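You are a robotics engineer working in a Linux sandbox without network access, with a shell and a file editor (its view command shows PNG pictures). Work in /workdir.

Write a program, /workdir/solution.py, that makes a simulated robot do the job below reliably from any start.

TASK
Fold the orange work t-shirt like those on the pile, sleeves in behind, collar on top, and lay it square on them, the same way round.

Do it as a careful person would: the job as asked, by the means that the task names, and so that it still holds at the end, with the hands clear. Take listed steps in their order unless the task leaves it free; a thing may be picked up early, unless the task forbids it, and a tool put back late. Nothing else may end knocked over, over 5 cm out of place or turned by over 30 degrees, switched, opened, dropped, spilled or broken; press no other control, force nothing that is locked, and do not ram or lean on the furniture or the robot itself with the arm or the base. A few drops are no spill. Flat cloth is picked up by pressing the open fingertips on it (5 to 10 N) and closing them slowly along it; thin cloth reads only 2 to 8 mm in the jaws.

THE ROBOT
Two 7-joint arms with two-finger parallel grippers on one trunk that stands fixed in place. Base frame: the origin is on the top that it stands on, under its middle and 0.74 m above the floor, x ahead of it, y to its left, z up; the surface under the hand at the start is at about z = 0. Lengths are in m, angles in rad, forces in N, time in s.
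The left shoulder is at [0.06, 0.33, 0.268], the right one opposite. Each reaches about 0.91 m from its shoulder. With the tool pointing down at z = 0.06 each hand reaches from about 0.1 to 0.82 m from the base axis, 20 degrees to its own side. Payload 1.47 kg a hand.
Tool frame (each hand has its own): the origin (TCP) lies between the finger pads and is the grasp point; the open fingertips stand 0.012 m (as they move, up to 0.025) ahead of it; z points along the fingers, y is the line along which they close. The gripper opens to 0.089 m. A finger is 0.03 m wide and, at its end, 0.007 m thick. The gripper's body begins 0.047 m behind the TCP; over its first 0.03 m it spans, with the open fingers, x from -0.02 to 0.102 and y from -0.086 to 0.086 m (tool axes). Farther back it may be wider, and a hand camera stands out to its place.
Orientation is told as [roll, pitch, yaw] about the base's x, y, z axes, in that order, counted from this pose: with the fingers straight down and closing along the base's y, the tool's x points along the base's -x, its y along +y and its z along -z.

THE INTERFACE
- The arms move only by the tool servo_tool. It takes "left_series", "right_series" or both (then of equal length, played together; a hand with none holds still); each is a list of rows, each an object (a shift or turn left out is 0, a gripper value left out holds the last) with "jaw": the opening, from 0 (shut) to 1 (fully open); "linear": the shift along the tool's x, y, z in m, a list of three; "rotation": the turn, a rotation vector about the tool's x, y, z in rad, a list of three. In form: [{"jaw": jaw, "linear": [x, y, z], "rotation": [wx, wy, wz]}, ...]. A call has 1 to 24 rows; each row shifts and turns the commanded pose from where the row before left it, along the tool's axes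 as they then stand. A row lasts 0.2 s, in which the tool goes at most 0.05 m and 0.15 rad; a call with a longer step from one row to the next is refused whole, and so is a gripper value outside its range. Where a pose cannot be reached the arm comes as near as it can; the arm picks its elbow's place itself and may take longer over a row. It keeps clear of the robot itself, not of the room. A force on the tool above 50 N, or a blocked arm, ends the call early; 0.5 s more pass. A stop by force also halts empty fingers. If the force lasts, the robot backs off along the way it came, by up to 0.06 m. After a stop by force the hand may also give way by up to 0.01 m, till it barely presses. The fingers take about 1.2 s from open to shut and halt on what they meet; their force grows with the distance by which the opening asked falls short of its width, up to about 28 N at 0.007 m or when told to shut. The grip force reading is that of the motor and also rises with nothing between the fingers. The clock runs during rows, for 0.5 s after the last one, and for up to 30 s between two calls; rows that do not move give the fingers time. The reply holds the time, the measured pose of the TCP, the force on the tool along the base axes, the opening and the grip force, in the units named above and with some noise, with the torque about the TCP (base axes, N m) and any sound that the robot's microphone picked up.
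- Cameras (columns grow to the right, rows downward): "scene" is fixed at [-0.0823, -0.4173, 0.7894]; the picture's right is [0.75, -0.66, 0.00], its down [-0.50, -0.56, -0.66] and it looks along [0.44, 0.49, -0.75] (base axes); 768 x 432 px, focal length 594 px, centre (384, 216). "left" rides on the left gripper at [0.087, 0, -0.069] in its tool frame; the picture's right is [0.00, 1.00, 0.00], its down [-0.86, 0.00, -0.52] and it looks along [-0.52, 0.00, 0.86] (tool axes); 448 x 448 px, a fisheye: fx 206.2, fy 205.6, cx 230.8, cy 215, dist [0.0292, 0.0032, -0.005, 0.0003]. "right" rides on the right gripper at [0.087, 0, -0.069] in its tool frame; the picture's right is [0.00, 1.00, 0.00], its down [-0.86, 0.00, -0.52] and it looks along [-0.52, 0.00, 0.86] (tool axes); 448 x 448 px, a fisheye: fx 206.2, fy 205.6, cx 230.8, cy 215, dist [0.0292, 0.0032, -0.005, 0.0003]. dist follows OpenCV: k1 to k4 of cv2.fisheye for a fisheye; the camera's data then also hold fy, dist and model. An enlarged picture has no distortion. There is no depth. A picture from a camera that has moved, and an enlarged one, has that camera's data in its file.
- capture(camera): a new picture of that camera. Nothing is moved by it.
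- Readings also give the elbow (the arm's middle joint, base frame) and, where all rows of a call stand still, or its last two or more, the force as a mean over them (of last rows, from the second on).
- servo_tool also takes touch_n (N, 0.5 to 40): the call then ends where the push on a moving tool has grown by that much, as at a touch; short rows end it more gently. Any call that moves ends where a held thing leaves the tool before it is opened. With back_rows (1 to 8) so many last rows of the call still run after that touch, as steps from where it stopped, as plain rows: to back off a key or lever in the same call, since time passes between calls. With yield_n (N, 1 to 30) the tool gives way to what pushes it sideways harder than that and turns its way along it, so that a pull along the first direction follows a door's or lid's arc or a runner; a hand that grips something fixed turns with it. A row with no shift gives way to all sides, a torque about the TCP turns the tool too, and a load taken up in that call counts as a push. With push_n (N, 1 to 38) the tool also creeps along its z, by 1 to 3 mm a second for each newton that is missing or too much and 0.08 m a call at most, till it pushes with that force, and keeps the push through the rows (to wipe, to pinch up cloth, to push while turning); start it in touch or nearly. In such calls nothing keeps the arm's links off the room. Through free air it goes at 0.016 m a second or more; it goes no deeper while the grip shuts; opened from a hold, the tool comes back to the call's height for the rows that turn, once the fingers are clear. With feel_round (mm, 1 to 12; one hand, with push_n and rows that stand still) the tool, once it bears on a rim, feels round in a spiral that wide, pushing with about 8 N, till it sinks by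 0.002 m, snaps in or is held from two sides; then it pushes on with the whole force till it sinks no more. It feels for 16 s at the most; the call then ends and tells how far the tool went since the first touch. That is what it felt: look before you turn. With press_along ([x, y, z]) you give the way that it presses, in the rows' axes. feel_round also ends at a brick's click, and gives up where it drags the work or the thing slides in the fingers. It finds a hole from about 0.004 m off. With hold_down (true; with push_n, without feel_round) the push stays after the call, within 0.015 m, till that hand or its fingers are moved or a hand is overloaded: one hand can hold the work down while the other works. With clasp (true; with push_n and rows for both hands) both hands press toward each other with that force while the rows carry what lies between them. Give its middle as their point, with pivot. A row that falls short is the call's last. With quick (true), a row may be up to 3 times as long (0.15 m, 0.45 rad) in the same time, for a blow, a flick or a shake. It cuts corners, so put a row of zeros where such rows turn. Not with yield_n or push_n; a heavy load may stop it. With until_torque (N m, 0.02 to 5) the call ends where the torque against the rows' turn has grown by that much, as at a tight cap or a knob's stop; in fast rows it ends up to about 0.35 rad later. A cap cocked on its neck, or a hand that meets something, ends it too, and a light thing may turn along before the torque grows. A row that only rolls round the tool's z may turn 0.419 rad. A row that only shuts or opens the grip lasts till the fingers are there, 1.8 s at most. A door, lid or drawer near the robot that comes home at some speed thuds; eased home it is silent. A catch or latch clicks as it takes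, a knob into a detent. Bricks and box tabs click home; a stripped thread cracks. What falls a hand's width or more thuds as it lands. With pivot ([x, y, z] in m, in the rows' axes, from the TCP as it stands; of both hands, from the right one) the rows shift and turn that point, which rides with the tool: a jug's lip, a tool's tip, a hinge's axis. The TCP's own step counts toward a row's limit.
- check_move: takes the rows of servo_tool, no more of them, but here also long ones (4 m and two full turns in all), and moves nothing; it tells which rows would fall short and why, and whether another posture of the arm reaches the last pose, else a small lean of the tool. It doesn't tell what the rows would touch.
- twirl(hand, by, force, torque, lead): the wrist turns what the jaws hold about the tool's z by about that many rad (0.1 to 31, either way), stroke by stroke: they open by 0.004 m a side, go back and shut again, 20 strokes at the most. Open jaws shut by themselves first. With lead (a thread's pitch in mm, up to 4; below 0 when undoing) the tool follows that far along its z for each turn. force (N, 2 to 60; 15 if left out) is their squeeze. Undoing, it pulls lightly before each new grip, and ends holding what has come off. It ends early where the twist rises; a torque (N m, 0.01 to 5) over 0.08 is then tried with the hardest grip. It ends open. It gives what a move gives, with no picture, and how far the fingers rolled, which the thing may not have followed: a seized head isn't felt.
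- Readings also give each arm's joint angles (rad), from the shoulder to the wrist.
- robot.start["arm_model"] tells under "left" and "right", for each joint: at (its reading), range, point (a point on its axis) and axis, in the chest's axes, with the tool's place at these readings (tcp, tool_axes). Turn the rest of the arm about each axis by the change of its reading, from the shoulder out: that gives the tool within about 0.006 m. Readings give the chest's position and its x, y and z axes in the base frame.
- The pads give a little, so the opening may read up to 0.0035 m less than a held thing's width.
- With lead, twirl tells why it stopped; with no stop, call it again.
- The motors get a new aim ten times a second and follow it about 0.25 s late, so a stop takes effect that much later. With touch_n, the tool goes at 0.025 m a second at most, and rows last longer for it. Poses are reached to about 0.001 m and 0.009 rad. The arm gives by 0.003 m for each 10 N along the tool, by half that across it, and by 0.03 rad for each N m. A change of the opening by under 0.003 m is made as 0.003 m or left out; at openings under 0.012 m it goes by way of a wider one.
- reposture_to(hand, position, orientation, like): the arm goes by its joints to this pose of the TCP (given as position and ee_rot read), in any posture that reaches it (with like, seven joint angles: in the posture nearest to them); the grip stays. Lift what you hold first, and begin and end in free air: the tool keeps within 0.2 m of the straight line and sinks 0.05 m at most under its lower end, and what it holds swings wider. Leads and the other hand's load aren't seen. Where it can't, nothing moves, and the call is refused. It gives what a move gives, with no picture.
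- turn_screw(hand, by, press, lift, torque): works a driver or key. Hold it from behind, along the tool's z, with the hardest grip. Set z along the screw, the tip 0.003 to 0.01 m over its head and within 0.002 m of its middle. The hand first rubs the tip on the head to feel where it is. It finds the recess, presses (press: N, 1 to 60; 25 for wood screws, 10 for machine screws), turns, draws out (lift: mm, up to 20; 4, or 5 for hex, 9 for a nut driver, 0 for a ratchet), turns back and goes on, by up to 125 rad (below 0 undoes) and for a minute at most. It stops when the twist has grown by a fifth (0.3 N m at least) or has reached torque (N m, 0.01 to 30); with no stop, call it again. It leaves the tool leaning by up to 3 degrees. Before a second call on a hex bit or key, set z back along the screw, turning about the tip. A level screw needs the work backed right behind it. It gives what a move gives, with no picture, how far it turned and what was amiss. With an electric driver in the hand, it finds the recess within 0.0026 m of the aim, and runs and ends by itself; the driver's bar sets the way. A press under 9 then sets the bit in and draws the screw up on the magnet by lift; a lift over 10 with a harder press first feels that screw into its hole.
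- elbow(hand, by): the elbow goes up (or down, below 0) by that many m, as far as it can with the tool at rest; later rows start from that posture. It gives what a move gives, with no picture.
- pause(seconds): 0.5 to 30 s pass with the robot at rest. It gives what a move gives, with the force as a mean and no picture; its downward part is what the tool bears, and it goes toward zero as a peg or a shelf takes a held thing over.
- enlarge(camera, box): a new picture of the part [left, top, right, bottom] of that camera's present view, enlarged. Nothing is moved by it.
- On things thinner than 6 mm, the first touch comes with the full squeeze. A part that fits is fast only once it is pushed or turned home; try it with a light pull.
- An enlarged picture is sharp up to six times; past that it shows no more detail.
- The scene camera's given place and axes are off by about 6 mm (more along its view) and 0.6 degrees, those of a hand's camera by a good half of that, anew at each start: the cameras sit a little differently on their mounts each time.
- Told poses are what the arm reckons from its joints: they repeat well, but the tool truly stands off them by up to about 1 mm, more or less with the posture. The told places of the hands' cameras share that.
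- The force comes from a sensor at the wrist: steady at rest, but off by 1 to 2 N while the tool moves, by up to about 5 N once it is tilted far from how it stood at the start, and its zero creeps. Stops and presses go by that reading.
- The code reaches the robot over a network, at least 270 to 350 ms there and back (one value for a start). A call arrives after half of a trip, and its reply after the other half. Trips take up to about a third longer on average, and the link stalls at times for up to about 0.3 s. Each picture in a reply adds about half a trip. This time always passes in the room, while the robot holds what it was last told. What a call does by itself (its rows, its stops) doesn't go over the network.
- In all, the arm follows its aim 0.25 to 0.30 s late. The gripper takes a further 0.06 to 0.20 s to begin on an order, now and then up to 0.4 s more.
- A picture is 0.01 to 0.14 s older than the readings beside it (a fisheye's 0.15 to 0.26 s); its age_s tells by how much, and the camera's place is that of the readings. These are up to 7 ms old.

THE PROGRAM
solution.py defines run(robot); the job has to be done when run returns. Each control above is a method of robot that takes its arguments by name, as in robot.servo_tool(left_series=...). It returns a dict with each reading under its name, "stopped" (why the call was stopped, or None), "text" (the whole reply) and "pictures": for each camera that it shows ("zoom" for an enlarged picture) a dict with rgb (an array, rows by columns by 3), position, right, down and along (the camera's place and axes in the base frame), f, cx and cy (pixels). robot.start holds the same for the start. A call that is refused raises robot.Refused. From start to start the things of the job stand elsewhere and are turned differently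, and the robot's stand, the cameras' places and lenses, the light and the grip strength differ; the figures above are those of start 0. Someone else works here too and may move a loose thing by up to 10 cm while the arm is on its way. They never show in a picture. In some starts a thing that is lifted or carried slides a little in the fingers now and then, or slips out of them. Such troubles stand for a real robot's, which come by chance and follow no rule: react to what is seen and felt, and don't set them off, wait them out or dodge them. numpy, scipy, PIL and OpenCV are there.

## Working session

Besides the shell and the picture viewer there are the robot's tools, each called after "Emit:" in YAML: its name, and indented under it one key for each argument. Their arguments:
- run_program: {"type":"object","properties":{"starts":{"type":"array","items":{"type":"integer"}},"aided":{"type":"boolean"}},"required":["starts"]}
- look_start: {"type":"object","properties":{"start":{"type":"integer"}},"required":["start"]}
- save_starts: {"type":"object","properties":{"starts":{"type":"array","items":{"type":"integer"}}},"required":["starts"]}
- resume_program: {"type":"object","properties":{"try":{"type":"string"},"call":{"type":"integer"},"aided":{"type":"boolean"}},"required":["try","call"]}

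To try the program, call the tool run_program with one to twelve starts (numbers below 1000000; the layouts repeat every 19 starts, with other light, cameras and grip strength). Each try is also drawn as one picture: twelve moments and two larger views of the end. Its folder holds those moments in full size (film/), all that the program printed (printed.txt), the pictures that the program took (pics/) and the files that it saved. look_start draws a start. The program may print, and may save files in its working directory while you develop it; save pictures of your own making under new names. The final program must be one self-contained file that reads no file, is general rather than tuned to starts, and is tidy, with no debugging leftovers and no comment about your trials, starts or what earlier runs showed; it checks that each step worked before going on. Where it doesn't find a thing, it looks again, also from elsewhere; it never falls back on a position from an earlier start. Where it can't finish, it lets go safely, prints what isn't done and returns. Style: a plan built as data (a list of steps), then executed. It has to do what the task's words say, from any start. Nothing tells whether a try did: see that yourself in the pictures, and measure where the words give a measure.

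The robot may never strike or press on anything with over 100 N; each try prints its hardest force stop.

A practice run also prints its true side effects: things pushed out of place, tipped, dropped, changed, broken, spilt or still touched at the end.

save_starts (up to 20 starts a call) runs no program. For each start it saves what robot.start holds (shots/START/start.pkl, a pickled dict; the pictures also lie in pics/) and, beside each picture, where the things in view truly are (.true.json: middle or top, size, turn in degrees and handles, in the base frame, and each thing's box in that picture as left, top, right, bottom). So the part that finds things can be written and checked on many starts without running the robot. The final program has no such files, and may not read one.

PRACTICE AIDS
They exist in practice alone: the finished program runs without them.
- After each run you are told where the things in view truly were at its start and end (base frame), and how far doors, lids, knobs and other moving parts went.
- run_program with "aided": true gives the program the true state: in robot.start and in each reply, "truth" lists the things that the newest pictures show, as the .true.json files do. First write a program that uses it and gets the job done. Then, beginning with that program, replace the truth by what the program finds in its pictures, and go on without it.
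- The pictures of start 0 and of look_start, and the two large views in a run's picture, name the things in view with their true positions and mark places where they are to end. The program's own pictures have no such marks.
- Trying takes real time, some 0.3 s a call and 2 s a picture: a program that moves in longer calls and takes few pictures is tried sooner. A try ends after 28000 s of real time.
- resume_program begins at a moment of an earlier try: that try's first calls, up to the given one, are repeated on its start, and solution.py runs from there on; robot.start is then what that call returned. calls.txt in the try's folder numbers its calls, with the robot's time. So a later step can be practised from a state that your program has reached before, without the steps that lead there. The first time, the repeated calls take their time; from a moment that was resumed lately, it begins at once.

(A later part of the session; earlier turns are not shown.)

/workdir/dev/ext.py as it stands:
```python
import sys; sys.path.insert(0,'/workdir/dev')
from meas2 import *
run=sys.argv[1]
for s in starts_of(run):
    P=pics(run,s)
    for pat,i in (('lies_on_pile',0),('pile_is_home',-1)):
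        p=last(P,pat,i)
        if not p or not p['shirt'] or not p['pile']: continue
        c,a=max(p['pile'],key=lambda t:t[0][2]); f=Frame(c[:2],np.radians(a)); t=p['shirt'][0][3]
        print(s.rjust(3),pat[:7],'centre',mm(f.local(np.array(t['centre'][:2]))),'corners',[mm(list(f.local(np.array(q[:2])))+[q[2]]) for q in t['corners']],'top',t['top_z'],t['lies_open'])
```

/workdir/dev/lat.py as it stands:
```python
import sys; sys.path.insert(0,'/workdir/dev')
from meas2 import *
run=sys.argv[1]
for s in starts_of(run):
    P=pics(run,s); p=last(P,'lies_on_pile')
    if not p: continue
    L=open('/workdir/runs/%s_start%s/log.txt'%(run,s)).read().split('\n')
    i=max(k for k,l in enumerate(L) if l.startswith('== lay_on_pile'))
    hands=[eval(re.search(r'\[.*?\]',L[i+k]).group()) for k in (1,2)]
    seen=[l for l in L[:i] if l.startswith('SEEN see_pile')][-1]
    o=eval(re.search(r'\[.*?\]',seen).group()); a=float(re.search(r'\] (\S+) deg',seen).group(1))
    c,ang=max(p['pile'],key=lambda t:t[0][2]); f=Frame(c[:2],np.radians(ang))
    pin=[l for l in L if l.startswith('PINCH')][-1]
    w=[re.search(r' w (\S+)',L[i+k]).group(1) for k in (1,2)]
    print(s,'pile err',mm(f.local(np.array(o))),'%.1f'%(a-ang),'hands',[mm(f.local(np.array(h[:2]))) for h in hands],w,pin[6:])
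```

```bash
cd /workdir; python3 dev/meas2.py 033 | cut -c1-170; python3 dev/lat.py 033 | cut -c1-90; python3 dev/ext.py 033 | grep pile_is; S="410 431 490 385 473 590 510 557 579 451 513 540"; for s in $S; do echo -n $s; grep -A2 'press_and_shut:508' runs/033_start$s/log.txt | grep -o '^    [lr] \| w 0.[0-9]*\|pinch:[0-9]*' | tr -d '\n' | sed 's/pinch:486/|/g;s/pinch:492/ R/g;s/  */ /g;s/w 0.00//g'; echo; done; python3 dev/sel.py raw 033 4 left,right 'fold_in_half|lies_folded' 0,1,2,3,4,5,6,7 540; cp tmp/o.jpg tmp/a.jpg; python3 dev/sel.py pile 033 4 right lies_on_pile 0 $S
```

```text
== 410 variant 0 {'width': {'left': 0.27, 'right': 0.266}, 'near': 0.205, 'inn': 0.027, 'gapn': 0.05}
  strip  w hem..shoulder [273, 275, 274, 268, 273, 273] len 664 neck -5
  half   w [284, 277, 285, 277, 266] mid [-22, -23, -20, -15, -16] u [-109, 255] neck -9 top 0.039
  stack  w [273, 282, 292, 299, 294] mid [1, -1, -4, -5, -4] u [-198, 183] v [-154, 145] stripe [-86, 17] -4.6 neck [173, -12] 41 top 0.079
         corners [[111, 12, 47], [104, -68, 52], [44, -140, 45], [73, -45, 52]]
== 385 variant 1 {'width': {'left': 0.274, 'right': 0.258}, 'inn': 0.025, 'gapn': 0.056}
  strip  w hem..shoulder [280, 270, 262, 258, 259, 259] len 650 neck 0
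  half   w [277, 273, 279, 285, 250] mid [-21, -23, -17, -12, -12] u [-123, 222] neck 10 top 0.044
  stack  w [263, 278, 290, 304, 301] mid [-5, -4, -4, -3, -2] u [-181, 203] v [-156, 150] stripe [-58, 9] -2.5 neck [192, -5] 33 top 0.077
         corners [[111, 35, 47], [112, -87, 44], [83, -102, 50], [95, -27, 47]]
== 473 variant 1 {'width': {'left': 0.274, 'right': 0.258}, 'inn': 0.025, 'gapn': 0.056}
  strip  w hem..shoulder [263, 265, 259, 257, 255, 255] len 652 neck 5
  half   w [281, 284, 290, 287, 245] mid [-13, -19, -25, -27, -16] u [-122, 240] neck -32 top 0.044
  stack  w [278, 291, 301, 307, 300] mid [4, 3, 2, -1, 8] u [-194, 203] v [-157, 158] stripe [-63, 16] -1.6 neck [184, -7] 41 top 0.075
         corners [[114, 15, 49], [93, -87, 52], [86, -89, 56], [114, 5, 53]]
== 590 variant 1 {'width': {'left': 0.274, 'right': 0.258}, 'inn': 0.025, 'gapn': 0.056}
  strip  w hem..shoulder [280, 277, 266, 260, 258, 253] len 656 neck 5
  half   w [280, 277, 283, 286, 257] mid [-20, -24, -17, -10, -17] u [-110, 248] neck -17 top 0.048
  stack  w [270, 279, 285, 296, 301] mid [-10, -9, -8, -8, -7] u [-184, 186] v [-157, 144] stripe [-78, 11] 0.4 neck [175, 0] 41 top 0.078
         corners [[126, 42, 41], [126, -81, 48], [81, -106, 57], [70, -43, 44]]
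== 431 variant 3 {'width': {'left': 0.27, 'right': 0.266}, 'near': 0.205, 'inn': 0.025, 'gapn': 0.056, 'far': [(0.6, 0.467, 0.4), (0.6, 0.467, 0.4), (0.6, 0.467, 0.4), (0
  strip  w hem..shoulder [267, 267, 269, 263, 260, 260] len 656 neck 12
  half   w [276, 277, 286, 270, 268] mid [-16, -16, -22, -13, -12] u [-109, 252] neck -19 top 0.037
  stack  w [273, 276, 289, 300, 296] mid [8, 10, 10, 12, 11] u [-200, 172] v [-139, 163] stripe [-95, 14] -2.2 neck [164, -1] 41 top 0.074
         corners [[112, 33, 57], [102, -41, 62], [71, -82, 48], [95, 1, 47]]
== 490 variant 3 {'width': {'left': 0.27, 'right': 0.266}, 'near': 0.205, 'inn': 0.025, 'gapn': 0.056, 'far': [(0.6, 0.467, 0.4), (0.6, 0.467, 0.4), (0.6, 0.467, 0.4), (0
  strip  w hem..shoulder [289, 265, 273, 270, 274, 271] len 658 neck 1
  half   w [287, 281, 283, 285, 271] mid [-10, -10, -7, -3, -9] u [-115, 249] neck 28 top 0.052
  stack  w [287, 297, 297, 301, 307] mid [6, 0, -2, -1, -6] u [-192, 198] v [-159, 150] stripe [-71, 12] -4.5 neck [172, -21] 41 top 0.078
         corners [[94, 30, 46], [91, -56, 52], [41, -117, 60], [58, 68, 48]]
== 540 variant 3 {'width': {'left': 0.27, 'right': 0.266}, 'near': 0.205, 'inn': 0.025, 'gapn': 0.056, 'far': [(0.6, 0.467, 0.4), (0.6, 0.467, 0.4), (0.6, 0.467, 0.4), (0
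  strip  w hem..shoulder [255, 260, 264, 262, 262, 264] len 653 neck 4
   AttributeError 'NoneType' object has no attribute 'span'
== 510 variant 4 {'width': {'left': 0.274, 'right': 0.258}, 'inn': 0.027, 'gapn': 0.05, 'far': [(0.6, 0.467, 0.4), (0.6, 0.467, 0.4), (0.6, 0.467, 0.4), (0.6, 0.467, 0.4)
  strip  w hem..shoulder [267, 268, 263, 259, 259, 257] len 658 neck 3
  half   w [278, 269, 272, 273, 250] mid [-15, -16, -8, -2, -13] u [-115, 247] neck -18 top 0.038
  stack  w [274, 283, 298, 305, 305] mid [5, 5, 6, 5, 6] u [-190, 189] v [-148, 160] stripe [-77, 19] -0.5 neck [169, -3] 41 top 0.078
         corners [[98, 54, 48], [100, -51, 59], [48, -104, 51], [67, -10, 45]]
== 579 variant 4 {'width': {'left': 0.274, 'right': 0.258}, 'inn': 0.027, 'gapn': 0.05, 'far': [(0.6, 0.467, 0.4), (0.6, 0.467, 0.4), (0.6, 0.467, 0.4), (0.6, 0.467, 0.4)
  strip  w hem..shoulder [255, 267, 265, 261, 263, 264] len 656 neck 2
  half   w [264, 278, 278, 281, 252] mid [-33, -28, -18, -8, -12] u [-115, 223] neck 4 top 0.05
  stack  w [268, 273, 292, 307, 312] mid [-13, -14, -12, -9, -9] u [-184, 199] v [-165, 148] stripe [-69, 10] -3.0 neck [184, -5] 40 top 0.075
         corners [[104, 24, 58], [139, -103, 49], [78, -117, 49], [110, 64, 57]]
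== 451 variant 5 {'width': {'left': 0.268, 'right': 0.25}, 'inn': 0.025, 'gapn': 0.056}
  strip  w hem..shoulder [265, 263, 255, 249, 251, 248] len 646 neck 3
  half   w [275, 271, 274, 271, 232] mid [-22, -22, -17, -14, -10] u [-115, 239] neck 3 top 0.04
  stack  w [268, 275, 285, 298, 300] mid [4, 2, -2, -1, -1] u [-183, 190] v [-152, 150] stripe [-70, 17] -3.3 neck [178, -2] 41 top 0.076
         corners [[99, 43, 59], [112, -69, 52], [73, -117, 57], [92, 32, 56]]
== 513 variant 8 {'width': {'left': 0.268, 'right': 0.25}, 'inn': 0.027, 'gapn': 0.05}
  strip  w hem..shoulder [262, 259, 253, 251, 251, 247] len 655 neck 6
  half   w [268, 260, 263, 263, 236] mid [-13, -16, -9, -2, -7] u [-116, 244] neck -24 top 0.045
  stack  w [261, 269, 281, 293, 297] mid [2, -1, -2, 1, 1] u [-199, 181] v [-147, 153] stripe [-85, 7] -2.4 neck [179, -19] 41 top 0.081
         corners [[112, 36, 50], [84, -39, 54], [52, -112, 53], [109, 13, 54]]
== 557 variant 10 {'width': {'left': 0.274, 'right': 0.258}, 'inn': 0.027, 'gapn': 0.05}
  strip  w hem..shoulder [276, 275, 266, 259, 257, 259] len 657 neck 3
  half   w [282, 275, 280, 277, 269] mid [-16, -20, -17, -18, -19] u [-112, 243] neck -13 top 0.039
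  stack  w [279, 285, 295, 311, 317] mid [1, 1, 2, 2, 0] u [-191, 186] v [-158, 159] stripe [-80, 20] 0.4 neck [172, 2] 41 top 0.077
         corners [[117, 21, 48], [119, -70, 57], [80, -109, 52], [86, -38, 62]]
410 pile err [-2, 0] -0.5 hands [[-151, 95], [-148, -93]] ['0.0071', '0.0076'] {'left': ([
385 pile err [0, -2] -0.1 hands [[-151, 91], [-144, -96]] ['0.006', '0.0072'] {'left': ([0
473 pile err [-3, 2] 0.2 hands [[-148, 93], [-152, -93]] ['0.0059', '0.0076'] {'left': ([0
590 pile err [-3, -2] 0.2 hands [[-154, 92], [-146, -96]] ['0.0051', '0.0063'] {'left': ([
431 pile err [-4, 0] 0.0 hands [[-152, 94], [-149, -93]] ['0.007', '0.0078'] {'left': ([0.
490 pile err [-2, -1] -0.4 hands [[-153, 94], [-146, -93]] ['0.0071', '0.0087'] {'left': (
510 pile err [-2, 1] 0.0 hands [[-152, 95], [-146, -93]] ['0.0076', '0.0069'] {'left': ([0
579 pile err [0, -3] 0.5 hands [[-156, 89], [-139, -99]] ['0.006', '0.0068'] {'left': ([0.
451 pile err [-1, -2] -0.1 hands [[-151, 92], [-145, -95]] ['0.0076', '0.0072'] {'left': (
513 pile err [-2, 0] 0.2 hands [[-152, 93], [-146, -94]] ['0.0076', '0.0084'] {'left': ([0
557 pile err [-4, -1] 0.0 hands [[-153, 94], [-150, -94]] ['0.0067', '0.0063'] {'left': ([
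410 pile_is centre [-18, -15] corners [[142, -154, 65], [166, 124, 65], [-172, 130, 63], [-186, -144, 45]] top 0.079 0.3
385 pile_is centre [-5, -5] corners [[164, -149, 47], [173, 154, 28], [-170, 131, 53], [-169, -138, 69]] top 0.077 0.32
473 pile_is centre [-11, -11] corners [[-187, -136, 60], [163, -149, 55], [166, 148, 48], [-166, 134, 46]] top 0.075 0.32
590 pile_is centre [-8, -14] corners [[155, -156, 58], [164, 142, 57], [-167, 129, 60], [-169, -146, 52]] top 0.077 0.3
431 pile_is centre [-17, 2] corners [[151, -137, 50], [140, 164, 28], [-183, 136, 54], [-174, -134, 63]] top 0.074 0.3
490 pile_is centre [-17, -4] corners [[-189, -133, 53], [140, -164, 37], [164, 141, 49], [-169, 144, 54]] top 0.078 0.31
510 pile_is centre [-17, -2] corners [[-181, -129, 58], [150, -145, 59], [156, 153, 41], [-180, 131, 65]] top 0.077 0.31
579 pile_is centre [-7, -8] corners [[-170, -140, 61], [144, -164, 50], [173, 150, 47], [-171, 126, 57]] top 0.075 0.31
451 pile_is centre [-11, -1] corners [[-176, -139, 58], [156, -146, 68], [167, 150, 50], [-179, 141, 50]] top 0.076 0.31
513 pile_is centre [-15, -9] corners [[149, -158, 47], [152, 145, 41], [-174, 130, 50], [-178, -134, 63]] top 0.081 0.3
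557 pile_is centre [-13, -9] corners [[-168, -145, 54], [155, -152, 57], [147, 160, 44], [-181, 132, 58]] top 0.077 0.31
410| r 36| l 44| l 48 r 36| l 27 r 44| l 48 r 44| l 76 r 8
431| r 41| l 44| l 41 r 41| l 33 r 48| l 56 r 7| l 78 r 81
490| r 37| l 4| l 4 r 31| l 31 r 4| l 53 r 37| l 81 r 99
385| r 36| l 4| l 36 r 36| l 36 r 44| l 48 r 64| l 64 r 76
473| r 36| l 43| l 4 r 36| l 33 r 4| l 36 r 59| l 69 r 83
590| r 36| l 39| l 36 r 39| l 33 r 48| l 48 r 63| l 57 r 69
510| r 4| l 43| l 4 r 4| l 36 r 43| l 33 r 63| l 83 r 73
557| r 4| l 44| l 48 r 36| l 36 r 44| l 27 r 63| l 71 r 67
579| r 36| l 44| l 6 r 36| l 36 r 31| l 44 r 68| l 73 r 73
451| r 36| l 43| l 36 r 4| l 32 r 4| l 43 r 65| l 85 r 79
513| r 4| l 48| l 36 r 4| l 4 r 48| l 44 r 64| l 76 r 88
540| r 38| l 45| l 35 r 32| l 32 r 45| l 67 r 61
```

View /workdir/tmp/a.jpg

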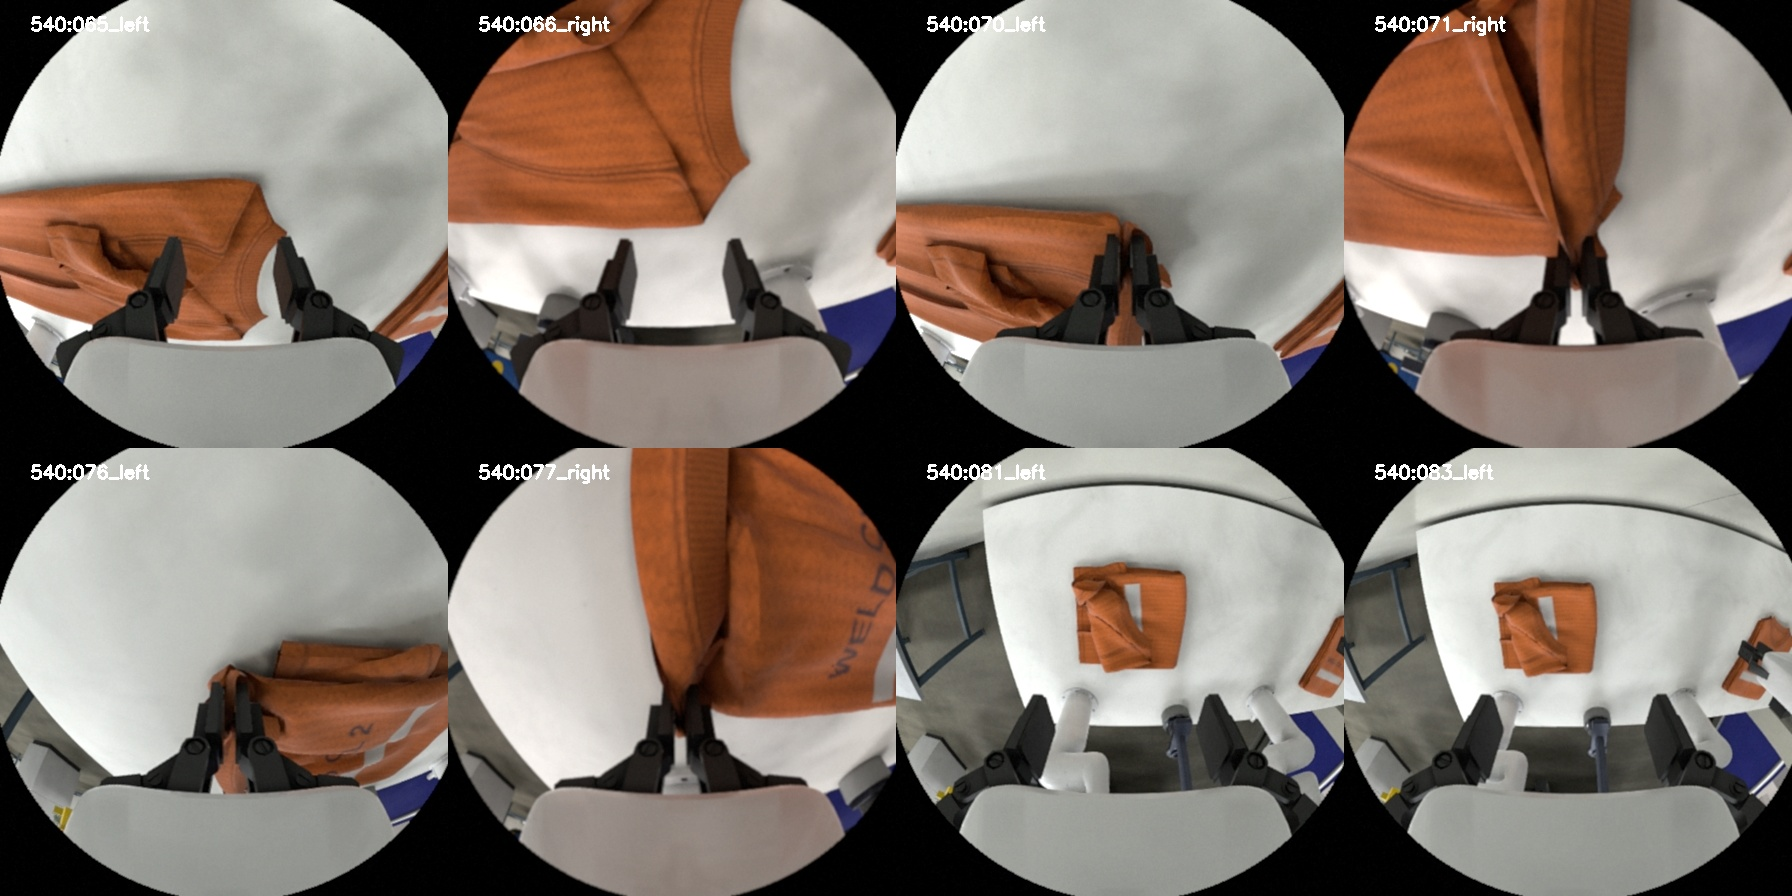

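View /workdir/tmp/o.jpg

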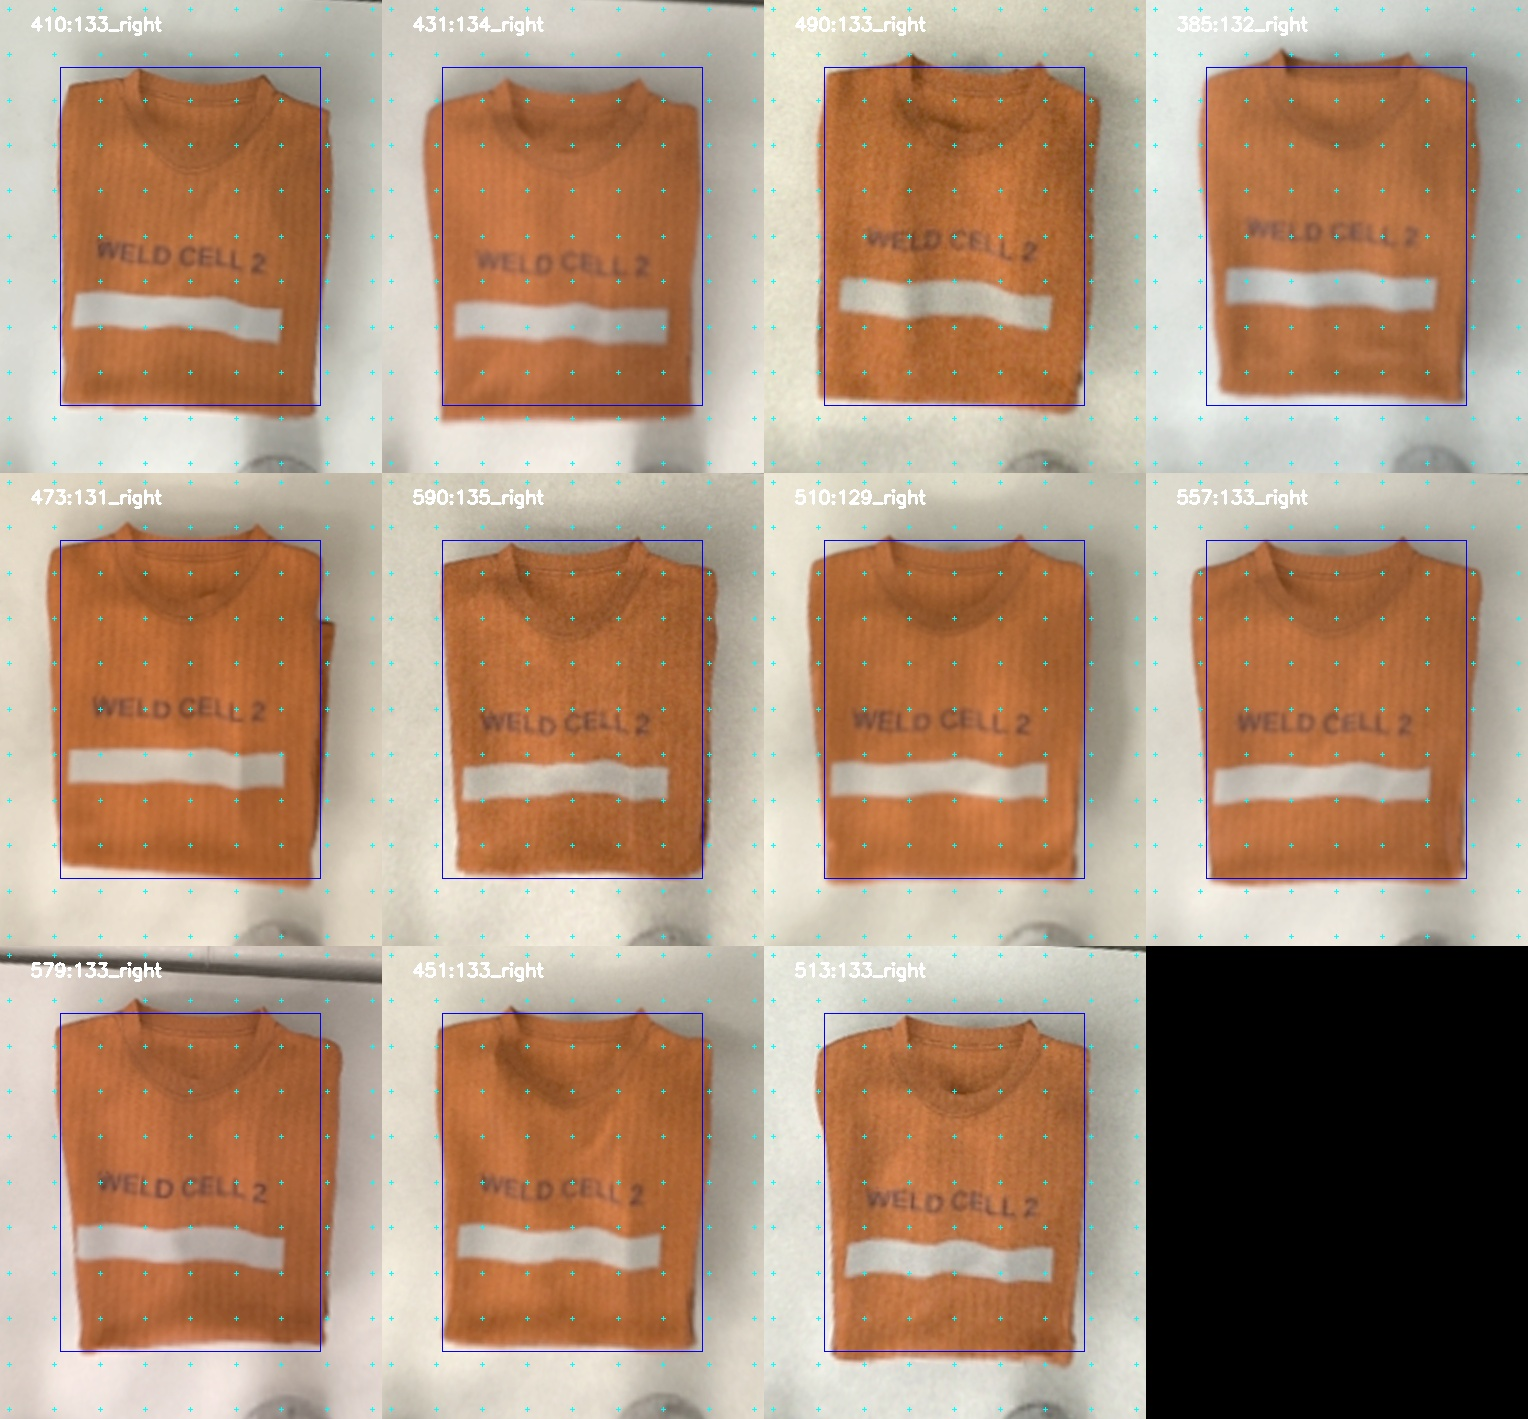

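```bash
cd /workdir; cat dev/c1_base.py
```

```text
"""Fold the orange work t-shirt and lay it square on the pile.

The shirt is spread out and turned face down, both sides are folded onto its back,
and the collar half is folded over the hem half. Laying it on the pile takes two
hands and the left one cannot reach the pile, so the pile is slid over for that and
slid back afterwards.

On a shirt, u runs toward the collar and v to the left of that. Metres and radians.
"""
from dataclasses import dataclass, replace

import cv2
import numpy as np
from scipy import ndimage
from scipy.spatial.transform import Rotation

PI = np.pi
QUARTER = PI / 2


class Trouble(Exception):
    """A step did not work."""


class Slip(Trouble):
    """The cloth left the fingers."""


def require(condition, complaint):
    if not condition:
        raise Trouble(complaint)


# ---------------------------------------------------------------- plane geometry

def heading(angle):
    return np.array([np.cos(angle), np.sin(angle)])


def angle_of(vector):
    return float(np.arctan2(vector[1], vector[0]))


def left_of(vector):
    return np.array([-vector[1], vector[0]])


def cross(a, b):
    return a[..., 0] * b[..., 1] - a[..., 1] * b[..., 0]


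def distance(a, b):
    return np.linalg.norm(np.subtract(a, b), axis=-1)


def at(xy, z):
    return np.array([xy[0], xy[1], z], float)


def wrap(angle, near, period=2 * PI):
    """The equivalent angle that lies closest to near."""
    return near + (angle - near + period / 2) % period - period / 2


class Frame:
    """A place and a direction on the table, with the outline of what lies there."""

    def __init__(self, origin, angle, outline=None):
        self.origin, self.angle, self.outline = np.array(origin, float), angle, outline
        self.u = heading(angle)
        self.v = left_of(self.u)

    def world(self, u, v):
        return self.origin + u * self.u + v * self.v

    def local(self, points):
        return (np.asarray(points) - self.origin) @ np.stack([self.u, self.v], 1)

    def span(self, axis, offset):
        """Where a line along u (axis 0) or v (axis 1) enters and leaves the outline."""
        points = self.local(self.outline)
        hits = points[np.abs(points[:, 1 - axis] - offset) < 0.004, axis]
        require(len(hits), "the shirt's outline is not as it should be")
        return np.array([hits.min(), hits.max()])

    def fitted(self, across):
        """The frame whose u runs along the outline's right side (across 0) or its middle (across 0.5)."""
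        us = self.local(self.outline)[:, 0]
        along = us.min() + np.ptp(us) * np.linspace(0.12, 0.88, 13)
        slant, offset = np.polyfit(along, [self.span(1, u) @ (1 - across, across) for u in along], 1)
        return Frame(self.world(0, offset), self.angle + slant, self.outline)


# ---------------------------------------------------------------- seeing

CELL = 0.002
GRID = np.stack(np.meshgrid(np.arange(0.76, -0.14, -CELL), np.arange(0.8, -1.1, -CELL), indexing="ij"), -1)


def colours(picture, points, height):
    """What a hand camera's picture shows at these table places; black where it doesn't."""
    rays = np.dstack([points, np.full(points.shape[:2], height)]) - picture["position"]
    x, y, z = (rays @ np.asarray(picture[axis]) for axis in ("right", "down", "along"))
    radius = np.hypot(x, y) + 1e-12
    theta = np.arctan2(radius, z)
    bent = theta * (1 + sum(k * theta ** (2 * n + 2) for n, k in enumerate(picture["dist"])))
    column = np.where(theta < 1.1, picture["cx"] + picture["f"] * bent * x / radius, -10)
    row = picture["cy"] + picture["fy"] * bent * y / radius
    return cv2.remap(picture["rgb"], column.astype("f4"), row.astype("f4"), cv2.INTER_CUBIC)


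def orange(picture, height, points=GRID):
    """Which of these table places show orange cloth."""
    def warmth(rgb):
        return (rgb[..., 0] - rgb[..., 2]) / (rgb.sum(2) + 15)

    whole = picture["rgb"].astype("f4")
    plain = (whole.sum(2) > 200) & (warmth(whole) < 0.2)
    cast = np.median(warmth(whole)[plain]) if plain.any() else 0.0
    rgb = cv2.GaussianBlur(colours(picture, points, height).astype("f4"), (0, 0), 0.8)
    return (warmth(rgb) > cast + 0.17) & (rgb[..., 0] > 1.25 * rgb[..., 1])


def morph(mask, operation, size):
    kernel = cv2.getStructuringElement(cv2.MORPH_ELLIPSE, (size, size))
    return cv2.morphologyEx(mask.astype("u1"), operation, kernel) > 0


def regions(mask, least_area):
    labels, count = ndimage.label(mask)
    areas = np.bincount(labels.ravel()) * CELL ** 2
    return [labels == n for n in range(1, count + 1) if areas[n] > least_area]


def patches(mask):
    return regions(ndimage.binary_fill_holes(morph(mask, cv2.MORPH_OPEN, 3)), 0.02)


def outline_of(patch):
    """The patch's edge, anticlockwise, as points one cell apart."""
    contours, _ = cv2.findContours(patch.astype("u1"), cv2.RETR_EXTERNAL, cv2.CHAIN_APPROX_NONE)
    columns, rows = max(contours, key=len)[:, 0].T
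    points = ndimage.gaussian_filter1d(GRID[rows, columns], 1.0, axis=0, mode="wrap")
    if cross(points, np.roll(points, -1, 0)).sum() < 0:
        points = points[::-1]
    points = np.vstack([points, points[:1]])
    run = np.r_[0, np.cumsum(distance(points[1:], points[:-1]))]
    return np.stack([np.interp(np.arange(0, run[-1], CELL), run, points[:, k]) for k in (0, 1)], 1)


def edge_at(outline, index, further=0.0):
    """The point that far along the outline from index, and the way into the cloth there."""
    stretch = outline[(index + round(further / CELL) + np.arange(-8, 9)) % len(outline)]
    return stretch.mean(0), left_of(heading(angle_of(stretch[-1] - stretch[0])))


def corners_of(outline, reach):
    """The outline's sharp outer corners as indices, and its turn over this reach at every point."""
    reach = round(reach / CELL)
    before, after = outline - np.roll(outline, reach, 0), np.roll(outline, -reach, 0) - outline
    turn = np.arctan2(cross(before, after), (before * after).sum(1))
    sharpest = turn == ndimage.maximum_filter1d(turn, 2 * reach + 1, mode="wrap")
    return np.flatnonzero(sharpest & (turn > 1.0)), turn


def find_edge(picture, length):
    """An edge of this length between two square corners of the nearest cloth: (outline, index of its end)."""
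    cloths = patches(orange(picture, 0.003))
    if not cloths:
        return None
    outline = outline_of(min(cloths, key=lambda patch: distance(GRID[patch], picture["position"][:2]).min()))
    corners, turn = corners_of(outline, 0.04)
    corners = corners[turn[corners] > 1.1]
    for start, end in zip(corners, np.roll(corners, -1)):
        if abs((end - start) % len(outline) * CELL - length) < 0.02 + 0.05 * length and abs(turn[end] - QUARTER) < 0.3:
            return outline, end
    return None


def stripes(mask):
    """The shirts' pale chest stripes, each as (region, frame across it)."""
    gaps = morph(morph(mask, cv2.MORPH_CLOSE, 27) & ~mask, cv2.MORPH_OPEN, 7)
    found = []
    for region in regions(gaps, 0.003):
        points = GRID[region]
        spread, axes = np.linalg.eigh(np.cov(points.T))
        width, length = np.sqrt(12 * spread)
        if 0.16 < length < 0.27 and 0.022 < width < 0.06:
            found.append((region, Frame(points.mean(0), angle_of(axes[:, 0]))))
    return found


def find_front(picture, height, near, within, least_y=-2.0):
    """The shirt front whose stripe is nearest to a place, as a frame on that stripe."""
    mask = orange(picture, height) & (GRID[..., 1] > least_y)
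    for region, stripe in sorted(stripes(mask), key=lambda s: distance(s[1].origin, near)):
        if distance(stripe.origin, near) > within:
            break
        for patch in patches(mask | morph(region, cv2.MORPH_DILATE, 5)):
            if patch[region].any():
                outline = outline_of(patch)
                ways = [Frame(stripe.origin, wrap(stripe.angle + turn, 0), outline) for turn in (0, PI)]
                front = min(ways, key=lambda way: abs(way.span(0, 0)[1] - COLLAR))
                if -0.08 < front.span(0, 0)[1] - COLLAR < 0.04:
                    return front
    return None


def find_back(picture, near):
    """The face-down shirt at a place, as a frame on its middle with u toward the robot's right."""
    mask = orange(picture, 0.008)
    cloths = [patch for patch in patches(mask) if distance(GRID[patch].mean(0), near) < 0.2]
    if not cloths or any(distance(stripe.origin, near) < 0.3 for _, stripe in stripes(mask)):
        return None
    outline = outline_of(max(cloths, key=np.sum))
    middle, _, degrees = cv2.minAreaRect(outline.astype("f4"))
    return Frame(middle, wrap(np.radians(degrees), -QUARTER, QUARTER), outline).fitted(0.5)


def share_of_cloth(picture, frame, us, vs, height=0.003):
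    """How much of a rectangle in this frame shows orange cloth."""
    u, v = np.meshgrid(np.arange(*us, CELL / 2), np.arange(*vs, CELL / 2))
    return orange(picture, height, frame.world(u[..., None], v[..., None])).mean()


# ---------------------------------------------------------------- moving

HANDS = ("left", "right")
SHOULDERS = {"left": np.array([0.06, 0.33, 0.268]), "right": np.array([0.06, -0.33, 0.268])}
TOOL_DOWN = np.diag([-1.0, 1.0, -1.0])
WIDE = 0.0887
GIVE = 0.0003               # how far the arm yields to each newton


@dataclass
class Pose:
    """Yaw counts on past a full turn, as the wrist does. The fingers are swung toward lean."""
    point: tuple
    yaw: float
    opening: float = None
    lean: tuple = None

    def rotation(self):
        swing = Rotation.from_rotvec([self.lean[1], -self.lean[0], 0.0])
        return (swing * Rotation.from_euler("z", self.yaw)).as_matrix() @ TOOL_DOWN

    def moved(self, shift, **changes):
        return replace(self, point=np.add(self.point, shift), **changes)


def needed_lean(hand, point):
    """The least lean with which the arm is neither stretched nor folded up at this point."""
    x, y, z = np.subtract(point, SHOULDERS[hand])
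    radius = np.hypot(x, y)
    lean = np.arange(-0.6, 1.6, 0.01)
    wrist_out = radius - 0.27 * np.sin(lean) - 0.076 * np.cos(lean)
    wrist_up = z + 0.27 * np.cos(lean) - 0.076 * np.sin(lean)
    strain = np.maximum(np.hypot(wrist_out, wrist_up) - 0.615, 0) + np.maximum(0.16 - wrist_out, 0) * (wrist_up < 0.35)
    return lean[np.argmin(strain + 0.006 * np.abs(lean))] * np.array([x, y]) / radius


def touch_height(pose):
    """How high the tool stands when its lowest fingertip meets the table."""
    link = (pose.opening / 2 - 0.009) / 0.055
    finger = 0.025 - 0.055 * (1 - np.sqrt(1 - link ** 2))
    return float(np.abs(pose.rotation()[2]) @ (0.012, pose.opening / 2, finger))


class Arms:
    """Moves the hands through poses in the base frame."""

    def __init__(self, robot):
        self.robot, self.reading = robot, robot.start
        self.pose = {hand: self.measured(hand) for hand in HANDS}
        self.holding = set()

    def measured(self, hand):
        point = np.array(self.reading[hand + "_position"])
        tool = Rotation.from_euler("xyz", self.reading[hand + "_ee_rot"])
        fingers = tool.apply([0, 0, -1])
        lean = np.arccos(np.clip(-fingers[2], -1, 1)) * heading(angle_of(fingers))
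        yaw = angle_of((Rotation.from_rotvec([-lean[1], lean[0], 0]) * tool).apply([1, 0, 0]))
        wrist = self.reading[hand + "_joint angles"][6] * (1 if hand == "left" else -1)
        return Pose(point, wrap(yaw, angle_of(point - SHOULDERS[hand]) + PI + wrist), None, lean)

    def look(self, hand):
        return self.robot.capture(camera=hand)["pictures"][hand]

    def settle(self, hand):
        """Rows are relative and their errors add up: take the hand's height anew from the reading."""
        height = self.reading[hand + "_position"][2] - GIVE * self.push(hand)
        self.pose[hand] = replace(self.pose[hand], point=at(self.pose[hand].point, height))

    def push(self, hand):
        return self.reading[hand + "_force"][2]

    def width(self, hand):
        return self.reading[hand + "_width"]

    def grips_cloth(self, hand):
        return 0.001 < self.width(hand) < 0.02

    def move(self, ways, step=0.045, **options):
        """Both hands pass their n-th poses together; a hand with fewer stays at its last."""
        stations = [{hand: way[min(n, len(way) - 1)] for hand, way in ways.items()} for n in range(max(map(len, ways.values())))]
        while stations:
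            rows = self.rows_through(stations, step)
            count = -(-len(rows) // -(-len(rows) // 24))
            self.play({hand: [row[hand] for row in rows[:count]] for hand in ways}, options)
            for hand, pose in rows[count - 1].items():
                require(distance(self.reading[hand + "_position"], pose.point) < 0.03, f"the {hand} hand did not get there")
            stations = rows[count:]

    def rows_through(self, stations, step):
        here, rows = self.pose, []
        for station in stations:
            there = {hand: pose if pose.lean is not None else replace(pose, lean=needed_lean(hand, pose.point))
                     for hand, pose in station.items()}
            count = max(self.rows_needed(here[hand], there[hand], step) for hand in there)
            rows += [{hand: self.between(here[hand], there[hand], k / count) for hand in there} for k in range(1, count + 1)]
            here = there
        return rows

    @staticmethod
    def between(a, b, share):
        def mix(first, second):
            return np.add(first, share * np.subtract(second, first))
        return Pose(mix(a.point, b.point), mix(a.yaw, b.yaw), b.opening, mix(a.lean, b.lean))

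    @classmethod
    def rows_needed(cls, a, b, step):
        turns = Rotation.from_matrix([cls.between(a, b, k / 8).rotation() for k in range(9)])
        fastest = 8 * (turns[:-1].inv() * turns[1:]).magnitude().max()
        return max(1, int(np.ceil(max(distance(a.point, b.point) / step, fastest / 0.145) - 0.02)))

    def play(self, poses, options):
        series = {}
        for hand, way in poses.items():
            series[hand + "_series"] = rows = []
            for a, b in zip([self.pose[hand]] + way, way):
                axes = a.rotation().T
                rows.append({"linear": (axes @ np.subtract(b.point, a.point)).tolist(),
                             "rotation": Rotation.from_matrix(axes @ b.rotation()).as_rotvec().tolist()})
                if b.opening is not None:
                    rows[-1]["jaw"] = min(b.opening / WIDE, 1.0)
        self.reading = self.robot.servo_tool(**series, **options)
        for hand, way in poses.items():
            fell_short = self.reading["stopped"] or f"{hand} hand out of reach" in self.reading["text"]
            self.pose[hand] = self.measured(hand) if fell_short else way[-1]
        if self.reading["stopped"]:
            raise (Slip if "left the tool" in self.reading["stopped"] else Trouble)(self.reading["stopped"])
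        for hand in self.holding:
            require(self.grips_cloth(hand), f"the {hand} hand lost the shirt")

    def set_elbow(self, hand, swing, slack):
        """Elbows drift aside: bring the arm's third joint back to swing, if the hand is in free air."""
        joints, pose, mirror = self.reading[hand + "_joint angles"], self.pose[hand], -1 if hand == "left" else 1
        if abs(joints[2] - swing) > slack and pose.point[2] > 0.2:
            bearing = angle_of(np.subtract(pose.point, SHOULDERS[hand]))
            like = [mirror * bearing - swing, joints[1], swing, joints[3], 0.0, joints[5], mirror * (bearing + PI - pose.yaw)]
            turned = Rotation.from_matrix(pose.rotation() @ TOOL_DOWN).as_euler("xyz")
            self.reading = self.robot.reposture_to(hand=hand, position=list(map(float, pose.point)), orientation=turned.tolist(), like=like)

    def let_go(self, then, draw=(0.0, 0.0)):
        """Open while drawing aside, lift clear of the cloth, and go on through the poses in then."""
        self.holding.clear()
        self.move({hand: [self.pose[hand].moved(at(share * np.array(draw), rise), opening=0.04)
                          for share, rise in ((0.5, 0), (1, 0.03), (1, 0.08))] + then[hand] for hand in HANDS})
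```

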